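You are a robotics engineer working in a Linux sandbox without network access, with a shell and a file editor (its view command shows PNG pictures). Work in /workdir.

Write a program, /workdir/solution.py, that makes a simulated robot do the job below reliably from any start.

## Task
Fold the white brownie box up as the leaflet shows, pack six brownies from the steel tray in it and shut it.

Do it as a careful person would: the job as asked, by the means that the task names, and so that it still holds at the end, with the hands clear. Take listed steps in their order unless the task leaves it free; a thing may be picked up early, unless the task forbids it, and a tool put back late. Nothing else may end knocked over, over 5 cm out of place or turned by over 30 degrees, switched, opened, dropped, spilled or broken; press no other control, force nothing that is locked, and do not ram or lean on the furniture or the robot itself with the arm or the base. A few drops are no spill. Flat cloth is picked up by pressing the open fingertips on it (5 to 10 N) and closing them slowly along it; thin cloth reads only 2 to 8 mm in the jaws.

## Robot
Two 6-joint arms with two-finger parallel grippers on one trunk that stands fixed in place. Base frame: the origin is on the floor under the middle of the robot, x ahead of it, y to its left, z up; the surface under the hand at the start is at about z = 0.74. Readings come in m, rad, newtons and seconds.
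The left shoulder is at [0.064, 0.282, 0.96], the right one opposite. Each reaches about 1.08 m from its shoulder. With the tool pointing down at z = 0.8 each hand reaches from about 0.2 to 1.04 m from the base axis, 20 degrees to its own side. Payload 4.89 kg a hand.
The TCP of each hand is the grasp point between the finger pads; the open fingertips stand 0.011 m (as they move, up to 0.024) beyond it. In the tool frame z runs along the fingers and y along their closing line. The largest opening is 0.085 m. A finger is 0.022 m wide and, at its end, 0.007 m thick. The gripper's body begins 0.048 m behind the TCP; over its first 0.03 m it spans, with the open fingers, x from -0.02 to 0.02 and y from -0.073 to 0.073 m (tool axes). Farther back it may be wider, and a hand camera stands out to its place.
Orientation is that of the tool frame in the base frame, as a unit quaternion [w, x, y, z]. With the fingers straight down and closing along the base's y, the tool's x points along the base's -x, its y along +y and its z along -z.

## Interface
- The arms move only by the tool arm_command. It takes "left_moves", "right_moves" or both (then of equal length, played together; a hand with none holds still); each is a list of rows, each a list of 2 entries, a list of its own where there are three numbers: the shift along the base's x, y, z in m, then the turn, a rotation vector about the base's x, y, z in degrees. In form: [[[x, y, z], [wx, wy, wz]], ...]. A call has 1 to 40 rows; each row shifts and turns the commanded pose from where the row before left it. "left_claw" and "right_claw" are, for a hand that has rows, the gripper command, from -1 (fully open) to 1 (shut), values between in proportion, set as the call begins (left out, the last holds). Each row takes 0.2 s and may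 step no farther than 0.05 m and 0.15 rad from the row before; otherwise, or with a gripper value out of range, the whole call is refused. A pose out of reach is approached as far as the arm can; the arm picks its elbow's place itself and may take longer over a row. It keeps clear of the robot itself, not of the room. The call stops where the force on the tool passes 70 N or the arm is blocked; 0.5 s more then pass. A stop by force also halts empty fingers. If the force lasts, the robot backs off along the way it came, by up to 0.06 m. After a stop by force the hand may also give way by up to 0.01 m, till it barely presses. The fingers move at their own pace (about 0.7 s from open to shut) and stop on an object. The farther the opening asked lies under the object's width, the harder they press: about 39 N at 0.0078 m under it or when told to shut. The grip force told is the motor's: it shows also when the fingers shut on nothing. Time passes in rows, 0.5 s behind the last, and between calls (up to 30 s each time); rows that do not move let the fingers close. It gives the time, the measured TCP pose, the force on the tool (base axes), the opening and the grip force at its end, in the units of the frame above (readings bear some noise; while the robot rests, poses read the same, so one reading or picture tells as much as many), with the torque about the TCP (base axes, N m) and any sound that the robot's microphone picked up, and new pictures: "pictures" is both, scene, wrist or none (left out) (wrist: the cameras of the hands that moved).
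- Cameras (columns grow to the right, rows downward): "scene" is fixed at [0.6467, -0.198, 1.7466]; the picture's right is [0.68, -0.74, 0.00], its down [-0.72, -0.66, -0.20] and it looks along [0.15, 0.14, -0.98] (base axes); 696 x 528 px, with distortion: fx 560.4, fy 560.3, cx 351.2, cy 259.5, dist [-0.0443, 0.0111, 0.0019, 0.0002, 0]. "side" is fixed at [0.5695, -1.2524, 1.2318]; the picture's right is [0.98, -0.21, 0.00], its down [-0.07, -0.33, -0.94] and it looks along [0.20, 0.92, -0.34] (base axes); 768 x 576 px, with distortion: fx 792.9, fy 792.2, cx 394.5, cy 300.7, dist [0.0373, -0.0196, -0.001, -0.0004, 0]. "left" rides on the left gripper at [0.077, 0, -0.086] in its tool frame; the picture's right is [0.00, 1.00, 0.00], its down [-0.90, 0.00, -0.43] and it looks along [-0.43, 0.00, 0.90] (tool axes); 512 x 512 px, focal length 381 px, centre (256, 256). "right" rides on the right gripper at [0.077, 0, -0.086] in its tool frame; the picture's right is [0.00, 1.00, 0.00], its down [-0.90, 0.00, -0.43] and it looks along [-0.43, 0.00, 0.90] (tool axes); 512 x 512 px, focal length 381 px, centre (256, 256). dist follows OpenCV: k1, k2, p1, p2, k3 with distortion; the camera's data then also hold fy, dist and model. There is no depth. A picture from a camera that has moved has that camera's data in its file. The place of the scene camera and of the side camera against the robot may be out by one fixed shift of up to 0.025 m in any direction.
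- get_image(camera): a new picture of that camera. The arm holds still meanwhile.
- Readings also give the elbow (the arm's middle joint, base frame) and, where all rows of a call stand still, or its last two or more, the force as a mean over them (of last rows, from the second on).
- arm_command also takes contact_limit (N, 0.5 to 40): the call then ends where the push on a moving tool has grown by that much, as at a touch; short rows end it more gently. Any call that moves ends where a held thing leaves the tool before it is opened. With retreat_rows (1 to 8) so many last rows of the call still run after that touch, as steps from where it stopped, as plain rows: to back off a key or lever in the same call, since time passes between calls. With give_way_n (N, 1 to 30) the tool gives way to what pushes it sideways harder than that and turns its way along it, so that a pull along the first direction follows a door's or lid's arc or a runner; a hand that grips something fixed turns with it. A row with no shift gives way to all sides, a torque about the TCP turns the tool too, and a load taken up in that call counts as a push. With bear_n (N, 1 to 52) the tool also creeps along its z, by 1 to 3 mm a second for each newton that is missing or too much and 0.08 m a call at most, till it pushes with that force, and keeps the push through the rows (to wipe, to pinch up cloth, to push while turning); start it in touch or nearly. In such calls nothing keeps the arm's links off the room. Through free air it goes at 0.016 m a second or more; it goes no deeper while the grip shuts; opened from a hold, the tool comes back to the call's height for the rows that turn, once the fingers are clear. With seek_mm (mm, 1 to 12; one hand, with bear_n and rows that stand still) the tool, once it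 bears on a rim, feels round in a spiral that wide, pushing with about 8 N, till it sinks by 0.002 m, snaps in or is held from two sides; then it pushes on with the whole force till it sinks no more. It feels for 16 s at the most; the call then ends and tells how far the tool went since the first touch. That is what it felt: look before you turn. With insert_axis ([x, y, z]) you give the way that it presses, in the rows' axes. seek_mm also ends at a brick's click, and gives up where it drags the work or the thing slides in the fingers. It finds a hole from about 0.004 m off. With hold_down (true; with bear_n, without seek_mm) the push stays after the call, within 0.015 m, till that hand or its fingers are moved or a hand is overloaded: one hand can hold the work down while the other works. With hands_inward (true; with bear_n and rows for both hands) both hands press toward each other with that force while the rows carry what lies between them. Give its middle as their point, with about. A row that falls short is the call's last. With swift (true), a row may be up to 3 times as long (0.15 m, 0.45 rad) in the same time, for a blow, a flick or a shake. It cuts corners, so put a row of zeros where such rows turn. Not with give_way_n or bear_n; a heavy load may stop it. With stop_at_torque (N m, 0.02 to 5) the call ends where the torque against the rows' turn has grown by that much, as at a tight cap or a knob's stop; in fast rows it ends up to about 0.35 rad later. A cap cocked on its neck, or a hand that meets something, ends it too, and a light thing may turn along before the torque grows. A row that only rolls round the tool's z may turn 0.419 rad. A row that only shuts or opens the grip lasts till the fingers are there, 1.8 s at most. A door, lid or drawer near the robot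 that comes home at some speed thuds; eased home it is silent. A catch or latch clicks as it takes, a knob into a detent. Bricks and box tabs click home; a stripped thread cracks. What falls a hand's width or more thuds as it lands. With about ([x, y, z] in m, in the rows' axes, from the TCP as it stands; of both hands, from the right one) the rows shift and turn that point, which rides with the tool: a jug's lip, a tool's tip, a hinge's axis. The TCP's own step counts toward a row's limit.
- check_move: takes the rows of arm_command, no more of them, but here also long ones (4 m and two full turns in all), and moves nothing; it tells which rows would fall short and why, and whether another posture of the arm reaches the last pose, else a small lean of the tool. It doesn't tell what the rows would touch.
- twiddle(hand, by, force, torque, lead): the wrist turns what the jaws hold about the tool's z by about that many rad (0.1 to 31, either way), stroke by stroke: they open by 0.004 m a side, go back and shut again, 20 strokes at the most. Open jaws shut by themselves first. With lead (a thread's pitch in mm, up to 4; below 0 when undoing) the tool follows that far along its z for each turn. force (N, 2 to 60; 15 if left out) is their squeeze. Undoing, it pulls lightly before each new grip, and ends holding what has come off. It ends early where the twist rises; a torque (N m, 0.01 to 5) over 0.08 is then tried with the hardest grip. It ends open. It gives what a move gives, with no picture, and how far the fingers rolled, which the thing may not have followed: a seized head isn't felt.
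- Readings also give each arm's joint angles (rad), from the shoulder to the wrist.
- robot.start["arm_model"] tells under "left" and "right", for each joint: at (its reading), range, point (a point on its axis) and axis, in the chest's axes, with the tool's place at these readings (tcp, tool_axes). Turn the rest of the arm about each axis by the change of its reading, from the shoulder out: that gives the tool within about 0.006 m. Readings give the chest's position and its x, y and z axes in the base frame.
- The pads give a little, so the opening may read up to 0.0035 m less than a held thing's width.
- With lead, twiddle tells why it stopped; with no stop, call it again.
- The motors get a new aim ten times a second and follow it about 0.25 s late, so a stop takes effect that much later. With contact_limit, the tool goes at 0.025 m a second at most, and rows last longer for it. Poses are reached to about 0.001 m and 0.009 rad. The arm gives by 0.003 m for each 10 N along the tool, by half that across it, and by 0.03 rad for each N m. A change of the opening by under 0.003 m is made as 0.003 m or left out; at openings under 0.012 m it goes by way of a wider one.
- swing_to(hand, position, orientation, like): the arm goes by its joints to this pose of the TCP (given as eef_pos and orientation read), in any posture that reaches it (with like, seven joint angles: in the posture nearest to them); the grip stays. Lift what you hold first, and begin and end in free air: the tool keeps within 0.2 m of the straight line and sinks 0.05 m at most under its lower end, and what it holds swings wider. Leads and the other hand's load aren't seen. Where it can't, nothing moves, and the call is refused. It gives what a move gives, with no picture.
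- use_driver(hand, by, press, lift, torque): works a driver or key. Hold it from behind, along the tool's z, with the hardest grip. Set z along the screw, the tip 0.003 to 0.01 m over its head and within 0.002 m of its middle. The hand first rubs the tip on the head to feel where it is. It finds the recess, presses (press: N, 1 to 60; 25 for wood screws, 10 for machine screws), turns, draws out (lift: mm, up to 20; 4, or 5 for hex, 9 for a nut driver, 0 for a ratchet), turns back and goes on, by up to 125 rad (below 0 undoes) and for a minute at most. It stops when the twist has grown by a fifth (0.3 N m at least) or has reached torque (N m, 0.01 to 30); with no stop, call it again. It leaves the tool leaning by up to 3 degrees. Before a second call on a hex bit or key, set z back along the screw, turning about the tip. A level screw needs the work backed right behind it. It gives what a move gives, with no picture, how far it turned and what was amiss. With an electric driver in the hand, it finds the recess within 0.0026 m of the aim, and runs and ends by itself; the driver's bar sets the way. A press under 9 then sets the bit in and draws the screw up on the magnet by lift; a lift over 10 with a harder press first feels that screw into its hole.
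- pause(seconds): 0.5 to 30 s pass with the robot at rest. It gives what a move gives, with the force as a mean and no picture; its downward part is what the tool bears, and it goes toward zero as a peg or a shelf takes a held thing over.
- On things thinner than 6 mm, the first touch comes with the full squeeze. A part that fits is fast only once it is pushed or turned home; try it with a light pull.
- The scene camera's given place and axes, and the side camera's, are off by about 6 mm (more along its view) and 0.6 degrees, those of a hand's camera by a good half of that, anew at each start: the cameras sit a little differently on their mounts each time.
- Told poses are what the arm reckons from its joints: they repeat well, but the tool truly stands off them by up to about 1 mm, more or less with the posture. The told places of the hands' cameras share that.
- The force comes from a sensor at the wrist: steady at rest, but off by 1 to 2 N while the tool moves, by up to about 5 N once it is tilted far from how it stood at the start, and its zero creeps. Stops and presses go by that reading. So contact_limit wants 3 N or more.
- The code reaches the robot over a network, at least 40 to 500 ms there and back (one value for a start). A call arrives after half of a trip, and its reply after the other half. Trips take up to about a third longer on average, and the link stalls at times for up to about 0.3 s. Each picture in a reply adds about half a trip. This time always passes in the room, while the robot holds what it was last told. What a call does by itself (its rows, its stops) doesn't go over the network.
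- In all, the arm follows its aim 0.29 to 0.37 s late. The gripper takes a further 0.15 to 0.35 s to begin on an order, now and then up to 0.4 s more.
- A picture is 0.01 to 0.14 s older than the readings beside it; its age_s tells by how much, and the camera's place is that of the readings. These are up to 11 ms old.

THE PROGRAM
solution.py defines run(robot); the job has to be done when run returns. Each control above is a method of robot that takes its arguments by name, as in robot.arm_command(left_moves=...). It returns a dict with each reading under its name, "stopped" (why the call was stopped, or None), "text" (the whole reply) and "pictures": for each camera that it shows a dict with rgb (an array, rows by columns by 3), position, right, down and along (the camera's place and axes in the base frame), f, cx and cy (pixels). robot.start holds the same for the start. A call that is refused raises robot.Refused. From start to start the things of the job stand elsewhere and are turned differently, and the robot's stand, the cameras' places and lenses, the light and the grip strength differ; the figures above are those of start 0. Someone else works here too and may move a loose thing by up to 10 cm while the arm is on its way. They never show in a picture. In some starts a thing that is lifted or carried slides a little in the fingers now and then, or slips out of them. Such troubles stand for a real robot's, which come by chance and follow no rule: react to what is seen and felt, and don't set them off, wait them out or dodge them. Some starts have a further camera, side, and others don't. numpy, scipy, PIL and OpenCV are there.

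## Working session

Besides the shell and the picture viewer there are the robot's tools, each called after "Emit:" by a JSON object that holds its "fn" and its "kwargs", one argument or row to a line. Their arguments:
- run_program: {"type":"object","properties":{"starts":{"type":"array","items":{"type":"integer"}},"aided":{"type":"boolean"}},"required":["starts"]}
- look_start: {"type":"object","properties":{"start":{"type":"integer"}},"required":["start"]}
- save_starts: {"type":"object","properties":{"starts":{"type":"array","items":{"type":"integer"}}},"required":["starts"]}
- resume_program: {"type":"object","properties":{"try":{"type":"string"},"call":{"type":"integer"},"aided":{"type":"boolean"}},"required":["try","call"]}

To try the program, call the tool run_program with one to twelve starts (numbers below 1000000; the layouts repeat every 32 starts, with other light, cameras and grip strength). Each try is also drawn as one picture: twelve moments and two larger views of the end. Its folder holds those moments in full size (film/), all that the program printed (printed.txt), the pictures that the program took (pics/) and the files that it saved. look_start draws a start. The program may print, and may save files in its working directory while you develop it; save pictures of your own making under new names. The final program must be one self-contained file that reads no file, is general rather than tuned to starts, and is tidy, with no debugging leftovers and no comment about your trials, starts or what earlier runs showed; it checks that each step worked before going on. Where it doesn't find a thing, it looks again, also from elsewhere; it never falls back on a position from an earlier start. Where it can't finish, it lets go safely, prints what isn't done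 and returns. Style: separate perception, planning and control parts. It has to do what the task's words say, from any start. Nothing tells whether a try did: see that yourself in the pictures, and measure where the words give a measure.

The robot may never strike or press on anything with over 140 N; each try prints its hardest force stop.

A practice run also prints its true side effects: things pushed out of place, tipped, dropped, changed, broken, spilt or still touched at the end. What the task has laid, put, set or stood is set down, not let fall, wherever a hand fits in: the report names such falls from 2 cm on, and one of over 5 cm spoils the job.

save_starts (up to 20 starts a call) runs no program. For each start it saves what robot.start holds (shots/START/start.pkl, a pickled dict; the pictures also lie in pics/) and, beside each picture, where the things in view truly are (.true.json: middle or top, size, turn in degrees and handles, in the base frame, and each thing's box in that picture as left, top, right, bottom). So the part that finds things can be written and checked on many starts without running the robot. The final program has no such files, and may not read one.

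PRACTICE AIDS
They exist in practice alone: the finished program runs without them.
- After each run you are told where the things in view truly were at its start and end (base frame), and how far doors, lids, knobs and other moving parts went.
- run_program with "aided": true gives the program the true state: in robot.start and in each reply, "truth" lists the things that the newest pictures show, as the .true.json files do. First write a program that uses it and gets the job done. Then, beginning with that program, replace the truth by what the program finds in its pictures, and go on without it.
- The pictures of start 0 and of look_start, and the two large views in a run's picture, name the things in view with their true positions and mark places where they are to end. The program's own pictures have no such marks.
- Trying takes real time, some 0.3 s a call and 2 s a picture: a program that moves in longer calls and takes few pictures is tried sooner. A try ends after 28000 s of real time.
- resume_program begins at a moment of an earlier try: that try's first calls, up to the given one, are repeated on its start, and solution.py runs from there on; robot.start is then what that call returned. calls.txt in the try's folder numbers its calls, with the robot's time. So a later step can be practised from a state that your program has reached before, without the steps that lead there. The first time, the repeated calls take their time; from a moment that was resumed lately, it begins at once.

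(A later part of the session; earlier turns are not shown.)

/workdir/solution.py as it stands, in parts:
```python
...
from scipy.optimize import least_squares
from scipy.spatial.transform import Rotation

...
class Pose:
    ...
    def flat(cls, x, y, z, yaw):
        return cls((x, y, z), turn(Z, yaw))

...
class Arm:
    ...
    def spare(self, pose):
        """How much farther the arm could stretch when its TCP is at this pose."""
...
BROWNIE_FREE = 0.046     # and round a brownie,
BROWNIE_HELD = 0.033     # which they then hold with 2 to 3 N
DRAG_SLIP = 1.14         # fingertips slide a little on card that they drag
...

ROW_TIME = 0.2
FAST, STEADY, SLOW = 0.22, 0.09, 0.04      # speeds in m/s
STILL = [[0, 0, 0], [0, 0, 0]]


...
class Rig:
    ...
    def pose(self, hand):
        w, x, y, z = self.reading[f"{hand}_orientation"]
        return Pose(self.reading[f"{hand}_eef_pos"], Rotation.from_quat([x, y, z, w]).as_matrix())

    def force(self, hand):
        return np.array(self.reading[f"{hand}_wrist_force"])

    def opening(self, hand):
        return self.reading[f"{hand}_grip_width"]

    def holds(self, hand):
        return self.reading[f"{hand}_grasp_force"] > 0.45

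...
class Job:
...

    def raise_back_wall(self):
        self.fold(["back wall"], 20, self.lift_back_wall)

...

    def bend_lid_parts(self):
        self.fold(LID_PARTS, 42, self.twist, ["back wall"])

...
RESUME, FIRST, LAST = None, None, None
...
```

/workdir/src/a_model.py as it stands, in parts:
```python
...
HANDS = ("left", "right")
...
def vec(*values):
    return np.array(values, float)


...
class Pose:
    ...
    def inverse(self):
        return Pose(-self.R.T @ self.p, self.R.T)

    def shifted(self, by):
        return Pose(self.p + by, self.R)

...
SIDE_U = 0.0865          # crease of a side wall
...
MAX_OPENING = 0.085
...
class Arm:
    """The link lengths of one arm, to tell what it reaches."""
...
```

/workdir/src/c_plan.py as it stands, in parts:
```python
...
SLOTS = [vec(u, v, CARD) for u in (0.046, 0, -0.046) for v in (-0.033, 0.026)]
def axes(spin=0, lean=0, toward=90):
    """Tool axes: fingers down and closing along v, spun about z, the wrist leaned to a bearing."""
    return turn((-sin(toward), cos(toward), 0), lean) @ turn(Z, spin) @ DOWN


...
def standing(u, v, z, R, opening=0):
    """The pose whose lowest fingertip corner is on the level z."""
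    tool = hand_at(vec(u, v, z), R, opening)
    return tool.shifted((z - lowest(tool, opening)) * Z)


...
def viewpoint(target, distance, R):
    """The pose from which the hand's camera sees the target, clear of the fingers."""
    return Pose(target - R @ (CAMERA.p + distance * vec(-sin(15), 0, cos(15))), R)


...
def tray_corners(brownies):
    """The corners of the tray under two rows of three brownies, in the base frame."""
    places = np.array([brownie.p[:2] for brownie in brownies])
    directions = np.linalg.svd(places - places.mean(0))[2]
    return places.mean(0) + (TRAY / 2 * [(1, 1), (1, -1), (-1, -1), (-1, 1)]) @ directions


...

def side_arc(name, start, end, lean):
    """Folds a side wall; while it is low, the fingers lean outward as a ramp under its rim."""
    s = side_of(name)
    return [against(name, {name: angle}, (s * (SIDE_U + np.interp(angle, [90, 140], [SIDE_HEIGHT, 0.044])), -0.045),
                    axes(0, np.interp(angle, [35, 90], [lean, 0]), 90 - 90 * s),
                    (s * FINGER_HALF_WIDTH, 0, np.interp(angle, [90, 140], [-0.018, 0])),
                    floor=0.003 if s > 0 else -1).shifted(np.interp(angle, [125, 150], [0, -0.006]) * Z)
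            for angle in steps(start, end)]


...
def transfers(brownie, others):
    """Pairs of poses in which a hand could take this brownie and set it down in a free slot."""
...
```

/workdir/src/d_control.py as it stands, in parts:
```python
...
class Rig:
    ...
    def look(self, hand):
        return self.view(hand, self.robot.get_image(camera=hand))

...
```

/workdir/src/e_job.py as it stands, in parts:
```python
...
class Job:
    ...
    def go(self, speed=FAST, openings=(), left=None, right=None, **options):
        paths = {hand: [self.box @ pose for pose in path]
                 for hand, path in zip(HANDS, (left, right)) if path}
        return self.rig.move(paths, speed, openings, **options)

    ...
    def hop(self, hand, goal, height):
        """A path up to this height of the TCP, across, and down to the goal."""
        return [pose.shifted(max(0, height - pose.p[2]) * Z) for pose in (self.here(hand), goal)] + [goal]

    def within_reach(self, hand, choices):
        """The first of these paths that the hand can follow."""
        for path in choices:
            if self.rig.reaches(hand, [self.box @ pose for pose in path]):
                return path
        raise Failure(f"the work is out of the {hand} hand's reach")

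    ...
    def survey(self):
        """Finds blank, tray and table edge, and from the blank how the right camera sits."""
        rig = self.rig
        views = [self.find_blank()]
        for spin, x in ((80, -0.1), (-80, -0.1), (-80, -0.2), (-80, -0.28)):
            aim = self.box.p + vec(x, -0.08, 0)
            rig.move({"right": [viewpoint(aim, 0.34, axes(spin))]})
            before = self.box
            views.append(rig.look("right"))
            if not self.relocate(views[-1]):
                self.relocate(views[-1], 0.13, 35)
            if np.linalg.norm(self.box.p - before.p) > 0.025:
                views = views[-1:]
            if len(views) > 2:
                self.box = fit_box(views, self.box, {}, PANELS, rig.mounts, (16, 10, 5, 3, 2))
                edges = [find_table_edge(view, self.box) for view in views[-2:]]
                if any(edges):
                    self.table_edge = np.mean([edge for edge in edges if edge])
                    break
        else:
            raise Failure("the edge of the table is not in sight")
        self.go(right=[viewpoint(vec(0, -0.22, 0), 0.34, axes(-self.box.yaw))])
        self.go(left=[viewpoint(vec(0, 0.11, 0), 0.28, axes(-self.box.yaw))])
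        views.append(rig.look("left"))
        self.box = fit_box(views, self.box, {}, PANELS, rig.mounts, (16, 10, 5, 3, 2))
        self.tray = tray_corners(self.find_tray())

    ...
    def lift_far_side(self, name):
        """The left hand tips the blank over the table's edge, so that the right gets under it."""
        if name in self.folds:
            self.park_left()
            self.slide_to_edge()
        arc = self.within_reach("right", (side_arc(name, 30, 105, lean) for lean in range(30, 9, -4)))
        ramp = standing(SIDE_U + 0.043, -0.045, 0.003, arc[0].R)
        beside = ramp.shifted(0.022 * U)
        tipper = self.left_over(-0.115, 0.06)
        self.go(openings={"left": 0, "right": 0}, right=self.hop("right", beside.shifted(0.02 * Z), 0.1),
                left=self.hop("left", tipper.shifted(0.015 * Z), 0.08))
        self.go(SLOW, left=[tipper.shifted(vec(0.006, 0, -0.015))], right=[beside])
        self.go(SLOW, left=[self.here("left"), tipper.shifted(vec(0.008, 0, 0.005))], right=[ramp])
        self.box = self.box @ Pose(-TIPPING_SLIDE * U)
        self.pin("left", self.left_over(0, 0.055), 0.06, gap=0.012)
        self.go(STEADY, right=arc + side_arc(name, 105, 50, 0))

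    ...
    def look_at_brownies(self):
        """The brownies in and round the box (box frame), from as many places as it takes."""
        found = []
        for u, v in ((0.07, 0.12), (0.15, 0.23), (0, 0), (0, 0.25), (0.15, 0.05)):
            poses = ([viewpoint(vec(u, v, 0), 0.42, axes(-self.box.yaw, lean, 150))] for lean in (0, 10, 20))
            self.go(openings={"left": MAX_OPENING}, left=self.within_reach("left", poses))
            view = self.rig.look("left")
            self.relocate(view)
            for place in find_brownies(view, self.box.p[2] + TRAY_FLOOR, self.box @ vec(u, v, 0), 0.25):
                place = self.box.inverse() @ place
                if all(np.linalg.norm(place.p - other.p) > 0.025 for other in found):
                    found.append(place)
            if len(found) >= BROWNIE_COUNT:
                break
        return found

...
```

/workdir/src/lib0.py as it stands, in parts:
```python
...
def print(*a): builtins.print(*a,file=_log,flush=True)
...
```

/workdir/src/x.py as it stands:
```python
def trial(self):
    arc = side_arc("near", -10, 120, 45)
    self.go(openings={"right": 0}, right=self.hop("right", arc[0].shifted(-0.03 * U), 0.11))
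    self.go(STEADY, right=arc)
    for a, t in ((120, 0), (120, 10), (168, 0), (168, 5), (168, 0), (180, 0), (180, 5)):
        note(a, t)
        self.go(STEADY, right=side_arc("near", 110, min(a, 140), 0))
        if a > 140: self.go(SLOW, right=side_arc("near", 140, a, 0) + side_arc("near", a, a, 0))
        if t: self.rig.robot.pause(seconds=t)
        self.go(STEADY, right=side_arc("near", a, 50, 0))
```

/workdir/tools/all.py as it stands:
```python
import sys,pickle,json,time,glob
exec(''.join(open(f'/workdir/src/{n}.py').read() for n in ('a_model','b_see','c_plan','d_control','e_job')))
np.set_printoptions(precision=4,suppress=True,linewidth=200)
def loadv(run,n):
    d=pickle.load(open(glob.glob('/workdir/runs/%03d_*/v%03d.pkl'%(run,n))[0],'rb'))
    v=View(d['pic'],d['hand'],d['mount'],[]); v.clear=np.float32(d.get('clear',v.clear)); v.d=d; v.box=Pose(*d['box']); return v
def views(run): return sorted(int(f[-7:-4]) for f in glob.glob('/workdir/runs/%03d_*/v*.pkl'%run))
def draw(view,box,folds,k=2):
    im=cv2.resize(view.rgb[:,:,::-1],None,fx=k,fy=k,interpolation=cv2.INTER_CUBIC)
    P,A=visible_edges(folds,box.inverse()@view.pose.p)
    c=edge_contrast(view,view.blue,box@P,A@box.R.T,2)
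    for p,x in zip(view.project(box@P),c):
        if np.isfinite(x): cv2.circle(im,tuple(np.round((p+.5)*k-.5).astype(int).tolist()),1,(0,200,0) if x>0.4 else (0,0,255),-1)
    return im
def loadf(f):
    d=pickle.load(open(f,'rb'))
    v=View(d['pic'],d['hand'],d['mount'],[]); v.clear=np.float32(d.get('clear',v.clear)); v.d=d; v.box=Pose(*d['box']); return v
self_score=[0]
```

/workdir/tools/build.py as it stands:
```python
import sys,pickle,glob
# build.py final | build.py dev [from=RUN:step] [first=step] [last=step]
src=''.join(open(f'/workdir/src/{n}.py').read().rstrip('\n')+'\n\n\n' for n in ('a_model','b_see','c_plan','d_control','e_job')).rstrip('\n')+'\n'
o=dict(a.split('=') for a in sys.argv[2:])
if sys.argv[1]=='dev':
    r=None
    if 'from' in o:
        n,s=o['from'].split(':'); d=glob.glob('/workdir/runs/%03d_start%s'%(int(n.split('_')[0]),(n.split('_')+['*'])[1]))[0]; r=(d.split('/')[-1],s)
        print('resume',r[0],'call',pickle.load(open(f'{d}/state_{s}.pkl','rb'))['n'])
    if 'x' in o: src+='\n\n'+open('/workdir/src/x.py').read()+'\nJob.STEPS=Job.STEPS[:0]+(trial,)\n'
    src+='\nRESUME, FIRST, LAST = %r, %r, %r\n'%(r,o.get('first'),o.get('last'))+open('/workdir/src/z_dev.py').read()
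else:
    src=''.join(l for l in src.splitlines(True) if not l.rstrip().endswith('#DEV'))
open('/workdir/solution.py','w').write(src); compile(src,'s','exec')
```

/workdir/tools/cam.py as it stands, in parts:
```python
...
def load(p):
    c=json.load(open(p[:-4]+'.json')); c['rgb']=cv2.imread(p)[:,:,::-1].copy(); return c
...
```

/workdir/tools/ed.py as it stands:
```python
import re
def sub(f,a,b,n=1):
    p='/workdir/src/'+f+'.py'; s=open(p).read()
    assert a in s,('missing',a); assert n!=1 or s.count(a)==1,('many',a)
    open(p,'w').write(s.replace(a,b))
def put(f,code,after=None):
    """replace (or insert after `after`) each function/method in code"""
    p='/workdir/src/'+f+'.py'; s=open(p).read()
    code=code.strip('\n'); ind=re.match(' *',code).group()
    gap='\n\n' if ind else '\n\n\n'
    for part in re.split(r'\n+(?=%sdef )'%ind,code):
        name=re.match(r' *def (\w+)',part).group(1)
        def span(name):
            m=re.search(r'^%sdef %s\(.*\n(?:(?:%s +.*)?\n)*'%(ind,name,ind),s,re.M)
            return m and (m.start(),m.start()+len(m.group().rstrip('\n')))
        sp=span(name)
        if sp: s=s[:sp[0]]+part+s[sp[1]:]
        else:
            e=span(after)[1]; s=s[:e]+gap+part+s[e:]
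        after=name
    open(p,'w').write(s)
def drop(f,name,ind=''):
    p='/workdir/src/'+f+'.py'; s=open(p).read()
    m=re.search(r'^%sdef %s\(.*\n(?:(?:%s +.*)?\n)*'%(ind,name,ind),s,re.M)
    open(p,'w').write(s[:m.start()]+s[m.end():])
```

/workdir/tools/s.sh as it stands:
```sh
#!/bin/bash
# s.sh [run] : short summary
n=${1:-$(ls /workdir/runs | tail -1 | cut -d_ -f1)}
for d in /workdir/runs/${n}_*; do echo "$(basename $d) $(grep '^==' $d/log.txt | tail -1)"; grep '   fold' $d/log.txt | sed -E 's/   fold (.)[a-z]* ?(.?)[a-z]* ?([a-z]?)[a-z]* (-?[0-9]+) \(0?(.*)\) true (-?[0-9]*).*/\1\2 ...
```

Emit:
{"fn": "run_program", "kwargs": {
  "starts": [3,8,26,30,1,21],
  "aided": true
}}

```text
start 3: the program ran to its end; ended at 2 s after 2 calls; force stops 0; side effects: none; picture: runs/040_start3/film.png
truly, at the start (base frame, m): white brownie box middle [0.819, -0.061, 0.741], turned 172.0 degrees; brownie middle [0.91, 0.233, 0.753], turned -93.0 degrees; white brownie box inside top [0.818, -0.063, 0.743], turned 172.0 degrees; brownie middle [0.977, 0.226, 0.753], turned -96.0 degrees; brownie middle [0.842, 0.241, 0.753], turned -99.0 degrees; brownie middle [0.836, 0.181, 0.753], turned -96.0 degrees; brownie middle [0.903, 0.174, 0.753], turned -99.0 degrees; brownie middle [0.971, 0.166, 0.753], turned -93.0 degrees; white brownie box right lid wing middle [0.686, -0.28, 0.741], turned to 0.0 degrees (shut 90.0, open 0.0); white brownie box right back ear middle [0.691, -0.163, 0.741], turned to 0.0 degrees (shut 90.0, open 0.0); white brownie box lid middle [0.788, -0.291, 0.741], turned to 0.0 degrees (shut 90.0, open 0.0); white brownie box back wall middle [0.803, -0.179, 0.741], turned to -0.0 degrees (shut 90.0, open 0.0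); white brownie box right side middle [0.707, -0.046, 0.741], turned to -0.0 degrees (shut 90.0, open 0.0); white brownie box lid flap middle [0.774, -0.398, 0.741], turned to 0.0 degrees (shut 90.0, open 0.0); white brownie box left lid wing middle [0.889, -0.308, 0.741], turned to 0.0 degrees (shut 90.0, open 0.0); white brownie box left back ear middle [0.915, -0.193, 0.741], turned to 0.0 degrees (shut 90.0, open 0.0)
truly, at the end (base frame, m): white brownie box middle [0.819, -0.061, 0.741], turned 172.0 degrees; brownie middle [0.91, 0.233, 0.753], turned -93.0 degrees; white brownie box inside top [0.818, -0.063, 0.743], turned 172.0 degrees; brownie middle [0.977, 0.226, 0.753], turned -96.0 degrees; brownie middle [0.842, 0.241, 0.753], turned -99.0 degrees; brownie middle [0.836, 0.181, 0.753], turned -96.0 degrees; brownie middle [0.903, 0.174, 0.753], turned -99.0 degrees; brownie middle [0.971, 0.166, 0.753], turned -93.0 degrees; white brownie box right lid wing middle [0.686, -0.28, 0.741], turned to 0.0 degrees (shut 90.0, open 0.0); white brownie box right back ear middle [0.691, -0.163, 0.741], turned to 0.0 degrees (shut 90.0, open 0.0); white brownie box lid middle [0.788, -0.291, 0.741], turned to 0.0 degrees (shut 90.0, open 0.0); white brownie box back wall middle [0.803, -0.179, 0.741], turned to -0.0 degrees (shut 90.0, open 0.0); white brownie box right side middle [0.707, -0.046, 0.741], turned to -0.0 degrees (shut 90.0, open 0.0); white brownie box lid flap middle [0.774, -0.398, 0.741], turned to 0.0 degrees (shut 90.0, open 0.0); white brownie box left lid wing middle [0.889, -0.308, 0.741], turned to 0.0 degrees (shut 90.0, open 0.0); white brownie box left back ear middle [0.915, -0.193, 0.741], turned to 0.0 degrees (shut 90.0,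 open 0.0)
truly, parts that move: white brownie box right lid wing turns from 90 (shut) to 0 (open) degrees: 0 at the start, 0 to 0 on the way, 0 at the end; white brownie box right back ear turns from 90 (shut) to 0 (open) degrees: 0 at the start, 0 to 0 on the way, 0 at the end; white brownie box lid turns from 90 (shut) to 0 (open) degrees: 0 at the start, 0 to 0 on the way, 0 at the end; white brownie box back wall turns from 90 (shut) to 0 (open) degrees: -0 at the start, -0 to -0 on the way, -0 at the end; white brownie box right side turns from 90 (shut) to 0 (open) degrees: -0 at the start, -0 to -0 on the way, -0 at the end; white brownie box lid flap turns from 90 (shut) to 0 (open) degrees: 0 at the start, 0 to 0 on the way, 0 at the end; white brownie box left lid wing turns from 90 (shut) to 0 (open) degrees: 0 at the start, 0 to 0 on the way, 0 at the end; white brownie box left back ear turns from 90 (shut) to 0 (open) degrees: 0 at the start, 0 to 0 on the way, 0 at the end

start 8: the program ran to its end; ended at 1 s after 2 calls; force stops 0; side effects: none; picture: runs/040_start8/film.png
truly, at the start (base frame, m): white brownie box middle [0.774, -0.285, 0.741], turned -156.0 degrees; brownie middle [0.768, 0.06, 0.753], turned 167.0 degrees; white brownie box inside top [0.774, -0.287, 0.743], turned -156.0 degrees; brownie middle [0.692, 0.01, 0.753], turned 167.0 degrees; brownie middle [0.75, -0.006, 0.753], turned 164.0 degrees; brownie middle [0.728, 0.141, 0.753], turned 164.0 degrees; brownie middle [0.786, 0.125, 0.753], turned 161.0 degrees; brownie middle [0.71, 0.076, 0.753], turned 161.0 degrees; white brownie box right side middle [0.67, -0.331, 0.741], turned to -0.0 degrees (shut 90.0, open 0.0); white brownie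 box right back ear middle [0.717, -0.438, 0.741], turned to 0.0 degrees (shut 90.0, open 0.0); white brownie box back wall middle [0.821, -0.394, 0.741], turned to -0.0 degrees (shut 90.0, open 0.0); white brownie box right front ear middle [0.623, -0.223, 0.741], turned to -0.0 degrees (shut 90.0, open 0.0); white brownie box front wall middle [0.726, -0.177, 0.741], turned to -0.0 degrees (shut 90.0, open 0.0); white brownie box left side middle [0.877, -0.24, 0.741], turned to -0.0 degrees (shut 90.0, open 0.0); white brownie box wall top middle [0.714, -0.15, 0.741], turned to -0.0 degrees (shut 90.0, open 0.0); white brownie box left back ear middle [0.924, -0.348, 0.741], turned to 0.0 degrees (shut 90.0, open 0.0)
truly, at the end (base frame, m): white brownie box middle [0.774, -0.285, 0.741], turned -156.0 degrees; brownie middle [0.768, 0.06, 0.753], turned 167.0 degrees; white brownie box inside top [0.774, -0.287, 0.743], turned -156.0 degrees; brownie middle [0.692, 0.01, 0.753], turned 167.0 degrees; brownie middle [0.75, -0.006, 0.753], turned 164.0 degrees; brownie middle [0.728, 0.141, 0.753], turned 164.0 degrees; brownie middle [0.786, 0.125, 0.753], turned 161.0 degrees; brownie middle [0.71, 0.076, 0.753], turned 161.0 degrees; white brownie box right side middle [0.67, -0.331, 0.741], turned to -0.0 degrees (shut 90.0, open 0.0); white brownie box right back ear middle [0.717, -0.438, 0.741], turned to 0.0 degrees (shut 90.0, open 0.0); white brownie box back wall middle [0.821, -0.394, 0.741], turned to -0.0 degrees (shut 90.0, open 0.0); white brownie box right front ear middle [0.623, -0.223, 0.741], turned to -0.0 degrees (shut 90.0, open 0.0); white brownie box front wall middle [0.726, -0.177, 0.741], turned to -0.0 degrees (shut 90.0, open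 0.0); white brownie box left side middle [0.877, -0.24, 0.741], turned to -0.0 degrees (shut 90.0, open 0.0); white brownie box wall top middle [0.714, -0.15, 0.741], turned to -0.0 degrees (shut 90.0, open 0.0); white brownie box left back ear middle [0.924, -0.348, 0.741], turned to 0.0 degrees (shut 90.0, open 0.0)
truly, parts that move: white brownie box right side turns from 90 (shut) to 0 (open) degrees: -0 at the start, -0 to -0 on the way, -0 at the end; white brownie box right back ear turns from 90 (shut) to 0 (open) degrees: 0 at the start, 0 to 0 on the way, 0 at the end; white brownie box back wall turns from 90 (shut) to 0 (open) degrees: -0 at the start, -0 to -0 on the way, -0 at the end; white brownie box right front ear turns from 90 (shut) to 0 (open) degrees: -0 at the start, -0 to -0 on the way, -0 at the end; white brownie box front wall turns from 90 (shut) to 0 (open) degrees: -0 at the start, -0 to -0 on the way, -0 at the end; white brownie box left side turns from 90 (shut) to 0 (open) degrees: -0 at the start, -0 to -0 on the way, -0 at the end; white brownie box wall top turns from 90 (shut) to 0 (open) degrees: -0 at the start, -0 to -0 on the way, -0 at the end; white brownie box left back ear turns from 90 (shut) to 0 (open) degrees: 0 at the start, 0 to 0 on the way, 0 at the end

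start 26: the program ran to its end; ended at 1 s after 2 calls; force stops 0; side effects: none; picture: runs/040_start26/film.png
truly, at the start (base frame, m): white brownie box middle [0.759, -0.096, 0.741], turned 145.0 degrees; brownie middle [0.729, 0.199, 0.753], turned -95.0 degrees; white brownie box inside top [0.758, -0.097, 0.743], turned 145.0 degrees; brownie middle [0.661, 0.202, 0.753], turned -92.0 degrees; brownie middle [0.799, 0.256, 0.753], turned -92.0 degrees; brownie middle [0.797, 0.196, 0.753], turned -89.0 degrees; brownie middle [0.663, 0.262, 0.753], turned -95.0 degrees; brownie middle [0.731, 0.259, 0.753], turned -89.0 degrees; white brownie box right back ear middle [0.599, -0.128, 0.741], turned to 0.0 degrees (shut 90.0, open 0.0); white brownie box right side middle [0.666, -0.031, 0.741], turned to 0.0 degrees (shut 90.0, open 0.0); white brownie box right lid wing middle [0.54, -0.229, 0.741], turned to 0.0 degrees (shut 90.0, open 0.0); white brownie box back wall middle [0.691, -0.193, 0.741], turned to -0.0 degrees (shut 90.0, open 0.0); white brownie box lid middle [0.626, -0.286, 0.741], turned to -0.0 degrees (shut 90.0, open 0.0); white brownie box right front ear middle [0.733, 0.065, 0.741], turned to -0.0 degrees (shut 90.0, open 0.0); steel tray middle [0.73, 0.229, 0.745], turned -92.0 degrees; white brownie box front wall middle [0.827, 0.001, 0.741], turned to -0.0 degrees (shut 90.0, open 0.0)
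truly, at the end (base frame, m): white brownie box middle [0.759, -0.096, 0.741], turned 145.0 degrees; brownie middle [0.729, 0.199, 0.753], turned -95.0 degrees; white brownie box inside top [0.758, -0.097, 0.743], turned 145.0 degrees; brownie middle [0.661, 0.202, 0.753], turned -92.0 degrees; brownie middle [0.799, 0.256, 0.753], turned -92.0 degrees; brownie middle [0.797, 0.196, 0.753], turned -89.0 degrees; brownie middle [0.663, 0.262, 0.753], turned -95.0 degrees; brownie middle [0.731, 0.259, 0.753], turned -89.0 degrees; white brownie box right back ear middle [0.599, -0.128, 0.741], turned to 0.0 degrees (shut 90.0, open 0.0); white brownie box right side middle [0.666, -0.031, 0.741], turned to 0.0 degrees (shut 90.0, open 0.0); white brownie box right lid wing middle [0.54, -0.229, 0.741], turned to 0.0 degrees (shut 90.0, open 0.0); white brownie box back wall middle [0.691, -0.193, 0.741], turned to -0.0 degrees (shut 90.0, open 0.0); white brownie box lid middle [0.626, -0.286, 0.741], turned to -0.0 degrees (shut 90.0, open 0.0); white brownie box right front ear middle [0.733, 0.065, 0.741], turned to -0.0 degrees (shut 90.0, open 0.0); steel tray middle [0.73, 0.229, 0.745], turned -92.0 degrees; white brownie box front wall middle [0.827, 0.001, 0.741], turned to -0.0 degrees (shut 90.0, open 0.0)
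truly, parts that move: white brownie box right back ear turns from 90 (shut) to 0 (open) degrees: 0 at the start, 0 to 0 on the way, 0 at the end; white brownie box right side turns from 90 (shut) to 0 (open) degrees: 0 at the start, 0 to 0 on the way, 0 at the end; white brownie box right lid wing turns from 90 (shut) to 0 (open) degrees: 0 at the start, 0 to 0 on the way, 0 at the end; white brownie box back wall turns from 90 (shut) to 0 (open) degrees: -0 at the start, -0 to -0 on the way, -0 at the end; white brownie box lid turns from 90 (shut) to 0 (open) degrees: -0 at the start, -0 to -0 on the way, -0 at the end; white brownie box right front ear turns from 90 (shut) to 0 (open) degrees: -0 at the start, -0 to -0 on the way, -0 at the end; white brownie box front wall turns from 90 (shut) to 0 (open) degrees: -0 at the start, -0 to -0 on the way, -0 at the end

start 30: the program ran to its end; ended at 2 s after 2 calls; force stops 0; side effects: none; picture: runs/040_start30/film.png
truly, at the start (base frame, m): white brownie box middle [0.775, -0.167, 0.741], turned 170.0 degrees; brownie middle [0.889, 0.134, 0.753], turned -91.0 degrees; white brownie box inside top [0.775, -0.169, 0.743], turned 170.0 degrees; brownie middle [0.884, 0.074, 0.753], turned -97.0 degrees; brownie middle [0.821, 0.139, 0.753], turned -97.0 degrees; brownie middle [0.952, 0.069, 0.753], turned -91.0 degrees; brownie middle [0.956, 0.129, 0.753], turned -94.0 degrees; brownie middle [0.816, 0.079, 0.753], turned -94.0 degrees; white brownie box right side middle [0.664, -0.147, 0.741], turned to -0.0 degrees (shut 90.0, open 0.0); white brownie box right back ear middle [0.643, -0.263, 0.741], turned to 0.0 degrees (shut 90.0, open 0.0); white brownie box right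 front ear middle [0.685, -0.032, 0.741], turned to -0.0 degrees (shut 90.0, open 0.0); white brownie box right lid wing middle [0.633, -0.38, 0.741], turned to 0.0 degrees (shut 90.0, open 0.0); white brownie box back wall middle [0.754, -0.284, 0.741], turned to -0.0 degrees (shut 90.0, open 0.0); white brownie box front wall middle [0.797, -0.051, 0.741], turned to -0.0 degrees (shut 90.0, open 0.0); white brownie box wall top middle [0.802, -0.022, 0.741], turned to -0.0 degrees (shut 90.0, open 0.0); white brownie box lid middle [0.734, -0.395, 0.741], turned to 0.0 degrees (shut 90.0, open 0.0)
truly, at the end (base frame, m): white brownie box middle [0.775, -0.167, 0.741], turned 170.0 degrees; brownie middle [0.889, 0.134, 0.753], turned -91.0 degrees; white brownie box inside top [0.775, -0.169, 0.743], turned 170.0 degrees; brownie middle [0.884, 0.074, 0.753], turned -97.0 degrees; brownie middle [0.821, 0.139, 0.753], turned -97.0 degrees; brownie middle [0.952, 0.069, 0.753], turned -91.0 degrees; brownie middle [0.956, 0.129, 0.753], turned -94.0 degrees; brownie middle [0.816, 0.079, 0.753], turned -94.0 degrees; white brownie box right side middle [0.664, -0.147, 0.741], turned to -0.0 degrees (shut 90.0, open 0.0); white brownie box right back ear middle [0.643, -0.263, 0.741], turned to 0.0 degrees (shut 90.0, open 0.0); white brownie box right front ear middle [0.685, -0.032, 0.741], turned to -0.0 degrees (shut 90.0, open 0.0); white brownie box right lid wing middle [0.633, -0.38, 0.741], turned to 0.0 degrees (shut 90.0, open 0.0); white brownie box back wall middle [0.754, -0.284, 0.741], turned to -0.0 degrees (shut 90.0, open 0.0); white brownie box front wall middle [0.797, -0.051, 0.741], turned to -0.0 degrees (shut 90.0, open 0.0); white brownie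 box wall top middle [0.802, -0.022, 0.741], turned to -0.0 degrees (shut 90.0, open 0.0); white brownie box lid middle [0.734, -0.395, 0.741], turned to 0.0 degrees (shut 90.0, open 0.0)
truly, parts that move: white brownie box right side turns from 90 (shut) to 0 (open) degrees: -0 at the start, -0 to -0 on the way, -0 at the end; white brownie box right back ear turns from 90 (shut) to 0 (open) degrees: 0 at the start, 0 to 0 on the way, 0 at the end; white brownie box right front ear turns from 90 (shut) to 0 (open) degrees: -0 at the start, -0 to -0 on the way, -0 at the end; white brownie box right lid wing turns from 90 (shut) to 0 (open) degrees: 0 at the start, 0 to 0 on the way, 0 at the end; white brownie box back wall turns from 90 (shut) to 0 (open) degrees: -0 at the start, -0 to -0 on the way, -0 at the end; white brownie box front wall turns from 90 (shut) to 0 (open) degrees: -0 at the start, -0 to -0 on the way, -0 at the end; white brownie box wall top turns from 90 (shut) to 0 (open) degrees: -0 at the start, -0 to -0 on the way, -0 at the end; white brownie box lid turns from 90 (shut) to 0 (open) degrees: 0 at the start, 0 to 0 on the way, 0 at the end

start 1: the program ran to its end; ended at 1 s after 2 calls; force stops 0; side effects: none; picture: runs/040_start1/film.png
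truly, at the start (base frame, m): white brownie box middle [0.841, -0.052, 0.741], turned 156.0 degrees; brownie middle [0.82, 0.271, 0.753], turned -80.0 degrees; white brownie box inside top [0.84, -0.053, 0.743], turned 156.0 degrees; brownie middle [0.887, 0.279, 0.753], turned -83.0 degrees; brownie middle [0.894, 0.22, 0.753], turned -80.0 degrees; brownie middle [0.826, 0.212, 0.753], turned -86.0 degrees; brownie middle [0.752, 0.264, 0.753], turned -86.0 degrees; brownie middle [0.759, 0.204, 0.753], turned -83.0 degrees; white brownie box right lid wing middle [0.651, -0.223, 0.741], turned to 0.0 degrees (shut 90.0, open 0.0); white brownie box right back ear middle [0.69, -0.112, 0.741], turned to 0.0 degrees (shut 90.0, open 0.0); white brownie box lid middle [0.746, -0.262, 0.741], turned to 0.0 degrees (shut 90.0, open 0.0); white brownie box back wall middle [0.792, -0.16, 0.741], turned to -0.0 degrees (shut 90.0, open 0.0); white brownie box lid flap middle [0.701, -0.361, 0.741], turned to 0.0 degrees (shut 90.0, open 0.0); steel tray middle [0.823, 0.242, 0.745], turned -83.0 degrees; white brownie box right side middle [0.738, -0.005, 0.741], turned to 0.0 degrees (shut 90.0, open 0.0); white brownie box left lid wing middle [0.838, -0.308, 0.741], turned to 0.0 degrees (shut 90.0, open 0.0)
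truly, at the end (base frame, m): white brownie box middle [0.841, -0.052, 0.741], turned 156.0 degrees; brownie middle [0.82, 0.271, 0.753], turned -80.0 degrees; white brownie box inside top [0.84, -0.053, 0.743], turned 156.0 degrees; brownie middle [0.887, 0.279, 0.753], turned -83.0 degrees; brownie middle [0.894, 0.22, 0.753], turned -80.0 degrees; brownie middle [0.826, 0.212, 0.753], turned -86.0 degrees; brownie middle [0.752, 0.264, 0.753], turned -86.0 degrees; brownie middle [0.759, 0.204, 0.753], turned -83.0 degrees; white brownie box right lid wing middle [0.651, -0.223, 0.741], turned to 0.0 degrees (shut 90.0, open 0.0); white brownie box right back ear middle [0.69, -0.112, 0.741], turned to 0.0 degrees (shut 90.0, open 0.0); white brownie box lid middle [0.746, -0.262, 0.741], turned to 0.0 degrees (shut 90.0, open 0.0); white brownie box back wall middle [0.792, -0.16, 0.741], turned to -0.0 degrees (shut 90.0, open 0.0); white brownie box lid flap middle [0.701, -0.361, 0.741], turned to 0.0 degrees (shut 90.0, open 0.0); steel tray middle [0.823, 0.242, 0.745], turned -83.0 degrees; white brownie box right side middle [0.738, -0.005, 0.741], turned to 0.0 degrees (shut 90.0, open 0.0); white brownie box left lid wing middle [0.838, -0.308, 0.741], turned to 0.0 degrees (shut 90.0, open 0.0)
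truly, parts that move: white brownie box right lid wing turns from 90 (shut) to 0 (open) degrees: 0 at the start, 0 to 0 on the way, 0 at the end; white brownie box right back ear turns from 90 (shut) to 0 (open) degrees: 0 at the start, 0 to 0 on the way, 0 at the end; white brownie box lid turns from 90 (shut) to 0 (open) degrees: 0 at the start, 0 to 0 on the way, 0 at the end; white brownie box back wall turns from 90 (shut) to 0 (open) degrees: -0 at the start, -0 to -0 on the way, -0 at the end; white brownie box lid flap turns from 90 (shut) to 0 (open) degrees: 0 at the start, 0 to 0 on the way, 0 at the end; white brownie box right side turns from 90 (shut) to 0 (open) degrees: 0 at the start, 0 to 0 on the way, 0 at the end; white brownie box left lid wing turns from 90 (shut) to 0 (open) degrees: 0 at the start, 0 to 0 on the way, 0 at the end

start 21: the program ran to its end; ended at 1 s after 2 calls; force stops 0; side effects: none; picture: runs/040_start21/film.png
truly, at the start (base frame, m): white brownie box middle [0.806, -0.299, 0.741], turned 171.0 degrees; brownie middle [0.879, 0.075, 0.753], turned 82.0 degrees; white brownie box inside top [0.806, -0.301, 0.743], turned 171.0 degrees; brownie middle [0.811, 0.084, 0.753], turned 79.0 degrees; brownie middle [0.744, 0.094, 0.753], turned 85.0 degrees; brownie middle [0.871, 0.016, 0.753], turned 79.0 degrees; brownie middle [0.736, 0.034, 0.753], turned 82.0 degrees; brownie middle [0.803, 0.025, 0.753], turned 85.0 degrees; white brownie box right side middle [0.695, -0.282, 0.741], turned to 0.0 degrees (shut 90.0, open 0.0); white brownie box right front ear middle [0.713, -0.166, 0.741], turned to -0.0 degrees (shut 90.0, open 0.0); white brownie box right back ear middle [0.677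, -0.398, 0.741], turned to 0.0 degrees (shut 90.0, open 0.0); steel tray middle [0.807, 0.055, 0.745], turned 82.0 degrees; white brownie box front wall middle [0.825, -0.182, 0.741], turned to -0.0 degrees (shut 90.0, open 0.0); white brownie box right lid wing middle [0.669, -0.515, 0.741], turned to 0.0 degrees (shut 90.0, open 0.0); white brownie box wall top middle [0.829, -0.153, 0.741], turned to -0.0 degrees (shut 90.0, open 0.0); white brownie box back wall middle [0.788, -0.416, 0.741], turned to -0.0 degrees (shut 90.0, open 0.0)
truly, at the end (base frame, m): white brownie box middle [0.806, -0.299, 0.741], turned 171.0 degrees; brownie middle [0.879, 0.075, 0.753], turned 82.0 degrees; white brownie box inside top [0.806, -0.301, 0.743], turned 171.0 degrees; brownie middle [0.811, 0.084, 0.753], turned 79.0 degrees; brownie middle [0.744, 0.094, 0.753], turned 85.0 degrees; brownie middle [0.871, 0.016, 0.753], turned 79.0 degrees; brownie middle [0.736, 0.034, 0.753], turned 82.0 degrees; brownie middle [0.803, 0.025, 0.753], turned 85.0 degrees; white brownie box right side middle [0.695, -0.282, 0.741], turned to 0.0 degrees (shut 90.0, open 0.0); white brownie box right front ear middle [0.713, -0.166, 0.741], turned to -0.0 degrees (shut 90.0, open 0.0); white brownie box right back ear middle [0.677, -0.398, 0.741], turned to 0.0 degrees (shut 90.0, open 0.0); steel tray middle [0.807, 0.055, 0.745], turned 82.0 degrees; white brownie box front wall middle [0.825, -0.182, 0.741], turned to -0.0 degrees (shut 90.0, open 0.0); white brownie box right lid wing middle [0.669, -0.515, 0.741], turned to 0.0 degrees (shut 90.0, open 0.0); white brownie box wall top middle [0.829, -0.153, 0.741], turned to -0.0 degrees (shut 90.0, open 0.0); white brownie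 box back wall middle [0.788, -0.416, 0.741], turned to -0.0 degrees (shut 90.0, open 0.0)
truly, parts that move: white brownie box right side turns from 90 (shut) to 0 (open) degrees: 0 at the start, 0 to 0 on the way, 0 at the end; white brownie box right front ear turns from 90 (shut) to 0 (open) degrees: -0 at the start, -0 to -0 on the way, -0 at the end; white brownie box right back ear turns from 90 (shut) to 0 (open) degrees: 0 at the start, 0 to 0 on the way, 0 at the end; white brownie box front wall turns from 90 (shut) to 0 (open) degrees: -0 at the start, -0 to -0 on the way, -0 at the end; white brownie box right lid wing turns from 90 (shut) to 0 (open) degrees: 0 at the start, 0 to 0 on the way, 0 at the end; white brownie box wall top turns from 90 (shut) to 0 (open) degrees: -0 at the start, -0 to -0 on the way, -0 at the end; white brownie box back wall turns from 90 (shut) to 0 (open) degrees: -0 at the start, -0 to -0 on the way, -0 at the end
```

```bash
cd /workdir && tools/s.sh
```

```text
040_start1 == survey after call 0 real 0

NameError: name 'MAX_CALLS' is not defined
real 3 {nlw: 0 nbe: 0 lid: 0 bw: 0 lf: 0 ns: 0 flw: 0}
040_start21 == survey after call 0 real 0

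NameError: name 'MAX_CALLS' is not defined
real 3 {ns: 0 nfe: 0 nbe: 0 fw: 0 nlw: 0 wt: 0 bw: 0}
040_start26 == survey after call 0 real 0

NameError: name 'MAX_CALLS' is not defined
real 3 {nbe: 0 ns: 0 nlw: 0 bw: 0 lid: 0 nfe: 0 fw: 0}
040_start3 == survey after call 0 real 0

NameError: name 'MAX_CALLS' is not defined
real 3 {nlw: 0 nbe: 0 lid: 0 bw: 0 ns: 0 lf: 0 flw: 0 fbe: 0}
040_start30 == survey after call 0 real 0

NameError: name 'MAX_CALLS' is not defined
real 4 {ns: 0 nbe: 0 nfe: 0 nlw: 0 bw: 0 fw: 0 wt: 0 lid: 0}
040_start8 == survey after call 0 real 0

NameError: name 'MAX_CALLS' is not defined
real 4 {ns: 0 nbe: 0 bw: 0 nfe: 0 fw: 0 fs: 0 wt: 0 fbe: 0}
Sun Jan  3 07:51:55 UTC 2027
```

```bash
cd /workdir && python3 - <<'EOF'
exec(open('/workdir/tools/ed.py').read())
sub('d_control','ROW_TIME = 0.2\n','ROW_TIME = 0.2\nMAX_ROWS = 40\nMAX_CALLS = 15           # for one move\n')
EOF
cat > tools/mock.py <<'EOF'
# kinematic smoke test of solution.py with stubbed perception: mock.py [layouts]
import sys,pickle,os,ast,builtins,symtable
src=open('/workdir/solution.py').read(); os.makedirs('/tmp/m',exist_ok=True); os.chdir('/tmp/m')
import re as _re
src=_re.sub(r'RESUME, FIRST, LAST = .*','RESUME = FIRST = LAST = None',src)
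G={}; exec(compile(src,'solution.py','exec'),G)
def walk(t):
    for s in t.get_symbols():
        if s.is_global() and s.is_referenced() and s.get_name() not in G and not hasattr(builtins,s.get_name()): print('UNDEFINED',s.get_name(),'in',t.get_name())
    for c in t.get_children(): walk(c)
walk(symtable.symtable(src,'s','exec'))
np,Pose,Rotation=G['np'],G['Pose'],G['Rotation']
L=pickle.load(open('/workdir/tools/layouts.pkl','rb'))
class Robot:
    class Refused(Exception): pass
    def __init__(s,n):
        s.start=pickle.load(open(f'/workdir/shots/{n}/start.pkl','rb')); s.start['text']=''; s.r=dict(s.start); s.r.pop('truth',0); s.t=0; s.calls=0
        s.arms={h:G['Arm'](s.start,h) for h in G['HANDS']}; s.least=(1,)
    def arm_command(s,**k):
        r=s.r=dict(s.r,stopped=None,text=''); s.calls+=1
        for h in G['HANDS']:
            if h+'_moves' not in k: continue
            assert 1<=len(k[h+'_moves'])<=40
            w,x,y,z=r[h+'_orientation']; R=Rotation.from_quat([x,y,z,w]); p=np.array(r[h+'_eef_pos'])
            for a,b in k[h+'_moves']:
                assert np.linalg.norm(a)<=.05 and np.linalg.norm(b)<=8.59,(a,b)
                p=p+a; R=Rotation.from_rotvec(b,degrees=True)*R
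                s.least=min(s.least,(round(s.arms[h].spare(Pose(p,R.as_matrix())),3),h,s.calls))
            x,y,z,w=R.as_quat(); r[h+'_orientation']=[w,x,y,z]; r[h+'_eef_pos']=p
            if h+'_claw' in k: r[h+'_grip_width']=(1-k[h+'_claw'])*.0425
            r[h+'_grasp_force']=2*(0.03<r[h+'_grip_width']<.04); r[h+'_wrist_force']=[0,0,k.get('bear_n',0)]
            if 'bear_n' in k: r['text']='heard: click, click'
            n=len(k[h+'_moves'])
            if h=='left' and h+'_claw' in k and p[2]<.78:
                if abs(r[h+'_grip_width']-G['BROWNIE_HELD'])<1e-5: s.held=min(range(6),key=lambda i:np.linalg.norm(s.br[i].p-p))
                elif getattr(s,'held',None) is not None: s.br[s.held]=Pose.flat(p[0],p[1],.744,0); s.held=None
        s.t+=.2*n+.7; r['t']=s.t; return r
    def get_image(s,**k): s.calls+=1; return s.r
    def pause(s,seconds): s.t+=seconds; s.calls+=1; return s.r
    def check_move(s,**k): return dict(s.r,text='')
for n in [int(a) for a in sys.argv[1:]] or [8]:
    l=L[n]; rb=Robot(n); rb.br=[Pose.flat(x,y,.744,a) for x,y,a in l['br']]; seen={}
    def relocate(self,*a,**k):
        if self.tray is None: self.box=Pose.flat(*l['box'][0],l['box'][1])
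        return True
    def measure(view,box,folds,name,*a):
        f=sys._getframe(); st=[]
        while f: st.append(f.f_code.co_name); least=f.f_locals.get('least') if f.f_code.co_name=='fold' else locals().get('least'); f=f.f_back
        if name=='back wall': return 90 if a[1]>80 else 28 if {'raise_back_wall','bend_lid_parts'}&set(st) else 0
        return 55 if name=='flap' or (least or 99)<60 else 90
    G['Job'].relocate=relocate; G.update(fit_box=lambda v,b,*a,**k:b,find_table_edge=lambda *a:l['edge'],measure_fold=measure,box_match=lambda *a:.9,
        find_brownies=lambda v,z,c,span=.2:[] if 'check_shut' in [f.function for f in __import__('inspect').stack(0)] else list(rb.br))
    G['run'](rb); print(n,'t=%.0f calls=%d least spare'%(rb.t,rb.calls),rb.least)
if '_log' in G:
    t=open('log.txt').read().split('\n'); print('\n'.join(x[:170] for x in t if x.startswith(('  File','Traceback')) or 'Error' in x or 'Failure' in x or 'RETRY' in x))
EOF
python3 tools/build.py dev; ls shots | tr '\n' ' '; time python3 tools/mock.py $(seq 0 31) | tr '\n' ';' | sed 's/np.float64//g; s/least spare//g'
```

```text
0 1 10 11 12 13 14 15 16 17 18 19 2 20 21 22 23 24 25 26 27 28 29 3 30 31 4 5 6 7 8 9 UNDEFINED name in top;UNDEFINED panel in top;UNDEFINED u in top;UNDEFINED v in top;UNDEFINED side in top;0 t=470 calls=265  ((0.005), 'right', 24);1 t=483 calls=271  ((-0.009), 'left', 6);2 t=481 calls=271  ((-0.012), 'right', 30);3 t=480 calls=271  ((0.009), 'right', 30);4 t=398 calls=233  ((0.004), 'right', 30);5 t=479 calls=271  ((0.013), 'right', 30);6 t=482 calls=271  ((-0.011), 'right', 30);7 t=483 calls=271  ((-0.002), 'right', 30);8 t=400 calls=233  ((-0.004), 'left', 6);9 t=480 calls=271  ((0.028), 'right', 30);10 t=481 calls=271  ((0.021), 'right', 30);11 t=481 calls=271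  ((-0.036), 'left', 6);12 t=481 calls=271  ((0.01), 'right', 30);13 t=484 calls=271  ((-0.008), 'right', 30);14 t=479 calls=271  ((-0.004), 'right', 30);15 t=482 calls=271  ((0.022), 'right', 30);16 t=481 calls=271  ((-0.0), 'left', 6);17 t=478 calls=271  ((-0.001), 'left', 6);18 t=479 calls=271  ((-0.001), 'right', 30);19 t=487 calls=271  ((-0.076), 'left', 6);20 t=482 calls=271  ((-0.003), 'right', 30);21 t=481 calls=271  ((-0.079), 'left', 6);22 t=485 calls=271  ((-0.018), 'left', 6);23 t=479 calls=271  ((-0.009), 'left', 6);24 t=481 calls=271  ((-0.01), 'left', 6);25 t=485 calls=271  ((-0.063), 'left', 6);26 t=484 calls=271  ((-0.01), 'right', 30);27 t=480 calls=271  ((0.021), 'right', 30);28 t=480 calls=271  ((0.003), 'right', 30);29 t=478 calls=271  ((-0.009), 'left', 6);30 t=480 calls=271  ((-0.004), 'right', 30);31 t=392 calls=233  ((-0.008), 'right', 30);  File "solution.py", line 906, in within_reach;    raise Failure(f"the work is out of the {hand} hand's reach");Failure: the work is out of the left hand's reach;  File "solution.py", line 906, in within_reach;    raise Failure(f"the work is out of the {hand} hand's reach");Failure: the work is out of the left hand's reach;  File "solution.py", line 906, in within_reach;    raise Failure(f"the work is out of the {hand} hand's reach");Failure: the work is out of the left hand's reach;
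real	0m30.402s
user	0m27.430s
sys	0m3.036s
```

```bash
cd /workdir && python3 - <<'EOF'
s=open('tools/mock.py').read()
s=s.replace("and not hasattr(builtins","and t.get_name()!='top' and not hasattr(builtins")
s=s.replace("s.least=(1,)","s.least={}")
s=s.replace("s.least=min(s.least,(round(s.arms[h].spare(Pose(p,R.as_matrix())),3),h,s.calls))","""sp=round(1000*s.arms[h].spare(Pose(p,R.as_matrix())))
                if sp<10:
                    f=sys._getframe()
                    while not(isinstance(f.f_locals.get('self'),G['Job']) and f.f_code.co_name not in('go','pin')): f=f.f_back
                    key=h[0]+':'+f.f_code.co_name; s.least[key]=min(sp,s.least.get(key,99))""")
s=s.replace("print(n,'t=%.0f calls=%d least spare'%(rb.t,rb.calls),rb.least)","print(n,'t%.0f'%rb.t,' '.join('%s%+d'%x for x in rb.least.items()),end='; ')")
s=s.replace("print('\\n'.join(x[:170]","print('\\n'+'\\n'.join(x[:170]")
open('tools/mock.py','w').write(s)
exec(open('/workdir/tools/ed.py').read())
put('e_job','''
    def look_from(self, hand, target, distance):
        """A view of this point, with the hand upright if the arm is long enough for that."""
        poses = ([viewpoint(target, distance, axes(-self.box.yaw, lean, 150 - self.box.yaw))]
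                 for lean in (0, 10, 20, 30))
        self.go(openings={hand: MAX_OPENING}, **{hand: self.within_reach(hand, poses)})
        return self.rig.look(hand)
''',after='relocate')
sub('e_job','''        self.go(left=[viewpoint(vec(0, 0.11, 0), 0.28, axes(-self.box.yaw))])
        views.append(rig.look("left"))''','''        views.append(self.look_from("left", 0.11 * V, 0.28))''')
sub('e_job','''            poses = ([viewpoint(vec(u, v, 0), 0.42, axes(-self.box.yaw, lean, 150))] for lean in (0, 10, 20))
            self.go(openings={"left": MAX_OPENING}, left=self.within_reach("left", poses))
            view = self.rig.look("left")
''','''            view = self.look_from("left", vec(u, v, 0), 0.42)
''')
sub('e_job','''        arc = self.within_reach("right", (side_arc(name, 30, 105, lean) for lean in range(30, 9, -4)))
        ramp = standing(SIDE_U + 0.043, -0.045, 0.003, arc[0].R)
        beside = ramp.shifted(0.022 * U)
''','''        above, beside, ramp, *arc = self.within_reach("right", map(far_side_lift, range(30, 9, -4)))
''')
sub('e_job','right=self.hop("right", beside.shifted(0.02 * Z), 0.1),','right=[above, beside.shifted(0.02 * Z)],')
put('c_plan','''
def far_side_lift(lean):
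    """Down beyond the far side wall, in under its rim when the blank is tipped, and up with it."""
    arc = side_arc("far side", 30, 105, lean)
    ramp = standing(SIDE_U + 0.043, -0.045, 0.003, arc[0].R)
    return [ramp.shifted(vec(0.022, 0, 0.04)), ramp.shifted(0.022 * U), ramp] + arc
''',after='side_arc')
EOF
python3 tools/build.py dev; python3 tools/mock.py $(seq 0 31); python3 tools/mock.py 8 >/dev/null; tail -12 /tmp/m/log.txt | cut -c1-150
```

```text
0 t471 ; 1 t484 ; 2 t482 ; 3 t481 ; 4 t399 ; 5 t480 ; 6 t482 ; 7 t484 ; 8 t401 ; 9 t481 ; 10 t482 ; 11 t482 ; 12 t482 ; 13 t485 ; 14 t480 ; 15 t483 ; 16 t481 ; 17 t479 ; 18 t480 ; 19 t487 ; 20 t483 ; 21 t481 ; 22 t486 ; 23 t480 ; 24 t482 ; 25 t486 ; 26 t485 ; 27 t481 ; 28 t481 ; 29 t479 ; 30 t481 ; 31 t393 ; 
  File "solution.py", line 913, in within_reach
    raise Failure(f"the work is out of the {hand} hand's reach")
Failure: the work is out of the left hand's reach
  File "solution.py", line 913, in within_reach
    raise Failure(f"the work is out of the {hand} hand's reach")
Failure: the work is out of the left hand's reach
  File "solution.py", line 913, in within_reach
    raise Failure(f"the work is out of the {hand} hand's reach")
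Failure: the work is out of the left hand's reach
#228 398s transfer L(-49 26 30.8) F(0 0 0) w46.0
#229 399s transfer L(-49 26 100.0) F(0 0 0) w46.0
#230 401s look_from L(-9 148 310.1) F(0 0 0) w85.0
    return self.within_reach("left", ([take, leave, take.shifted(0.07 * Z), leave.shifted(0.07 * Z)]
           ~~~~~~~~~~~~~~~~~^^^^^^^^^^^^^^^^^^^^^^^^^^^^^^^^^^^^^^^^^^^^^^^^^^^^^^^^^^^^^^^^^^^^^^^^
                                      for take, leave in transfers(brownie, others)))
                                      ^^^^^^^^^^^^^^^^^^^^^^^^^^^^^^^^^^^^^^^^^^^^^^^
  File "solution.py", line 913, in within_reach
    raise Failure(f"the work is out of the {hand} hand's reach")
Failure: the work is out of the left hand's reach

real 1 {}
```

```bash
cd /workdir && grep -E "^==|transfer" /tmp/m/log.txt | tail -32 | grep -E "w33|==" | awk 'NR%2==1' | cut -c1-70; cat > /tmp/t.py <<'EOF'
exec(open('/workdir/tools/all.py').read())
L=pickle.load(open('/workdir/tools/layouts.pkl','rb'))
for n in (4,8,31,21,25,19):
    l=L[n]; st=pickle.load(open(f'/workdir/shots/{n}/start.pkl','rb')); A={h:Arm(st,h) for h in HANDS}
    br=[Pose.flat(x,y,.744,a) for x,y,a in l['br']]; tr=tray_corners(br); box=Pose.flat(l['edge']+.1,tr[:,1].min()-.155,.74,0)
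    print(n,box.p[:2],np.mean([b.p for b in br],0)[:2],[[round(1000*A['left'].spare(box@standing(s[0],s[1],.07,axes(0,lean,180),.033))) for lean in (8,15,22)] for s in SLOTS[::2]])
    B=[box.inverse()@b for b in br]
    print('   ',[(len(list(transfers(b,[o for o in B if o is not b]))),round(b.yaw)) for b in B])
EOF
python3 /tmp/t.py
```

```text
#198 359s transfer L(62 271 31.5) F(0 0 0) w33.0 g2
#200 362s transfer L(-3 26 100.8) F(0 0 0) w33.0 g2
#211 374s transfer L(4 288 31.5) F(0 0 0) w33.0 g2
#213 378s transfer L(-49 -33 100.8) F(0 0 0) w33.0 g2
#224 391s transfer L(80 337 31.5) F(0 0 0) w33.0 g2
#226 395s transfer L(-49 26 100.8) F(0 0 0) w33.0 g2
4 [ 0.736  -0.1457] [0.777  0.0975] [[10, 34, 55], [44, 67, 88], [77, 100, 120]]
    [(36, -103), (36, -106), (36, -103), (36, -100), (36, -106), (36, -100)]
8 [ 0.703  -0.2106] [0.739  0.0677] [[-11, 12, 32], [21, 43, 62], [52, 72, 91]]
    [(36, 167), (36, 167), (36, 164), (36, 164), (36, 161), (36, 161)]
31 [ 0.746  -0.1368] [0.823  0.0903] [[8, 32, 54], [43, 66, 88], [76, 99, 120]]
    [(36, -91), (36, -97), (36, -94), (36, -97), (36, -91), (36, -94)]
21 [ 0.692  -0.1798] [0.8073 0.0547] [[19, 42, 62], [51, 73, 93], [82, 103, 122]]
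    [(36, 82), (36, 79), (36, 85), (36, 79), (36, 82), (36, 85)]
25 [ 0.694  -0.1761] [0.7725 0.0473] [[20, 43, 64], [52, 74, 94], [84, 105, 124]]
    [(36, -91), (36, -91), (36, -88), (36, -88), (36, -85), (36, -85)]
19 [ 0.687  -0.0705] [0.7782 0.1547] [[96, 121, 143], [131, 155, 177], [165, 188, 209]]
    [(36, -87), (36, -90), (36, -87), (36, -84), (36, -90), (36, -84)]
```

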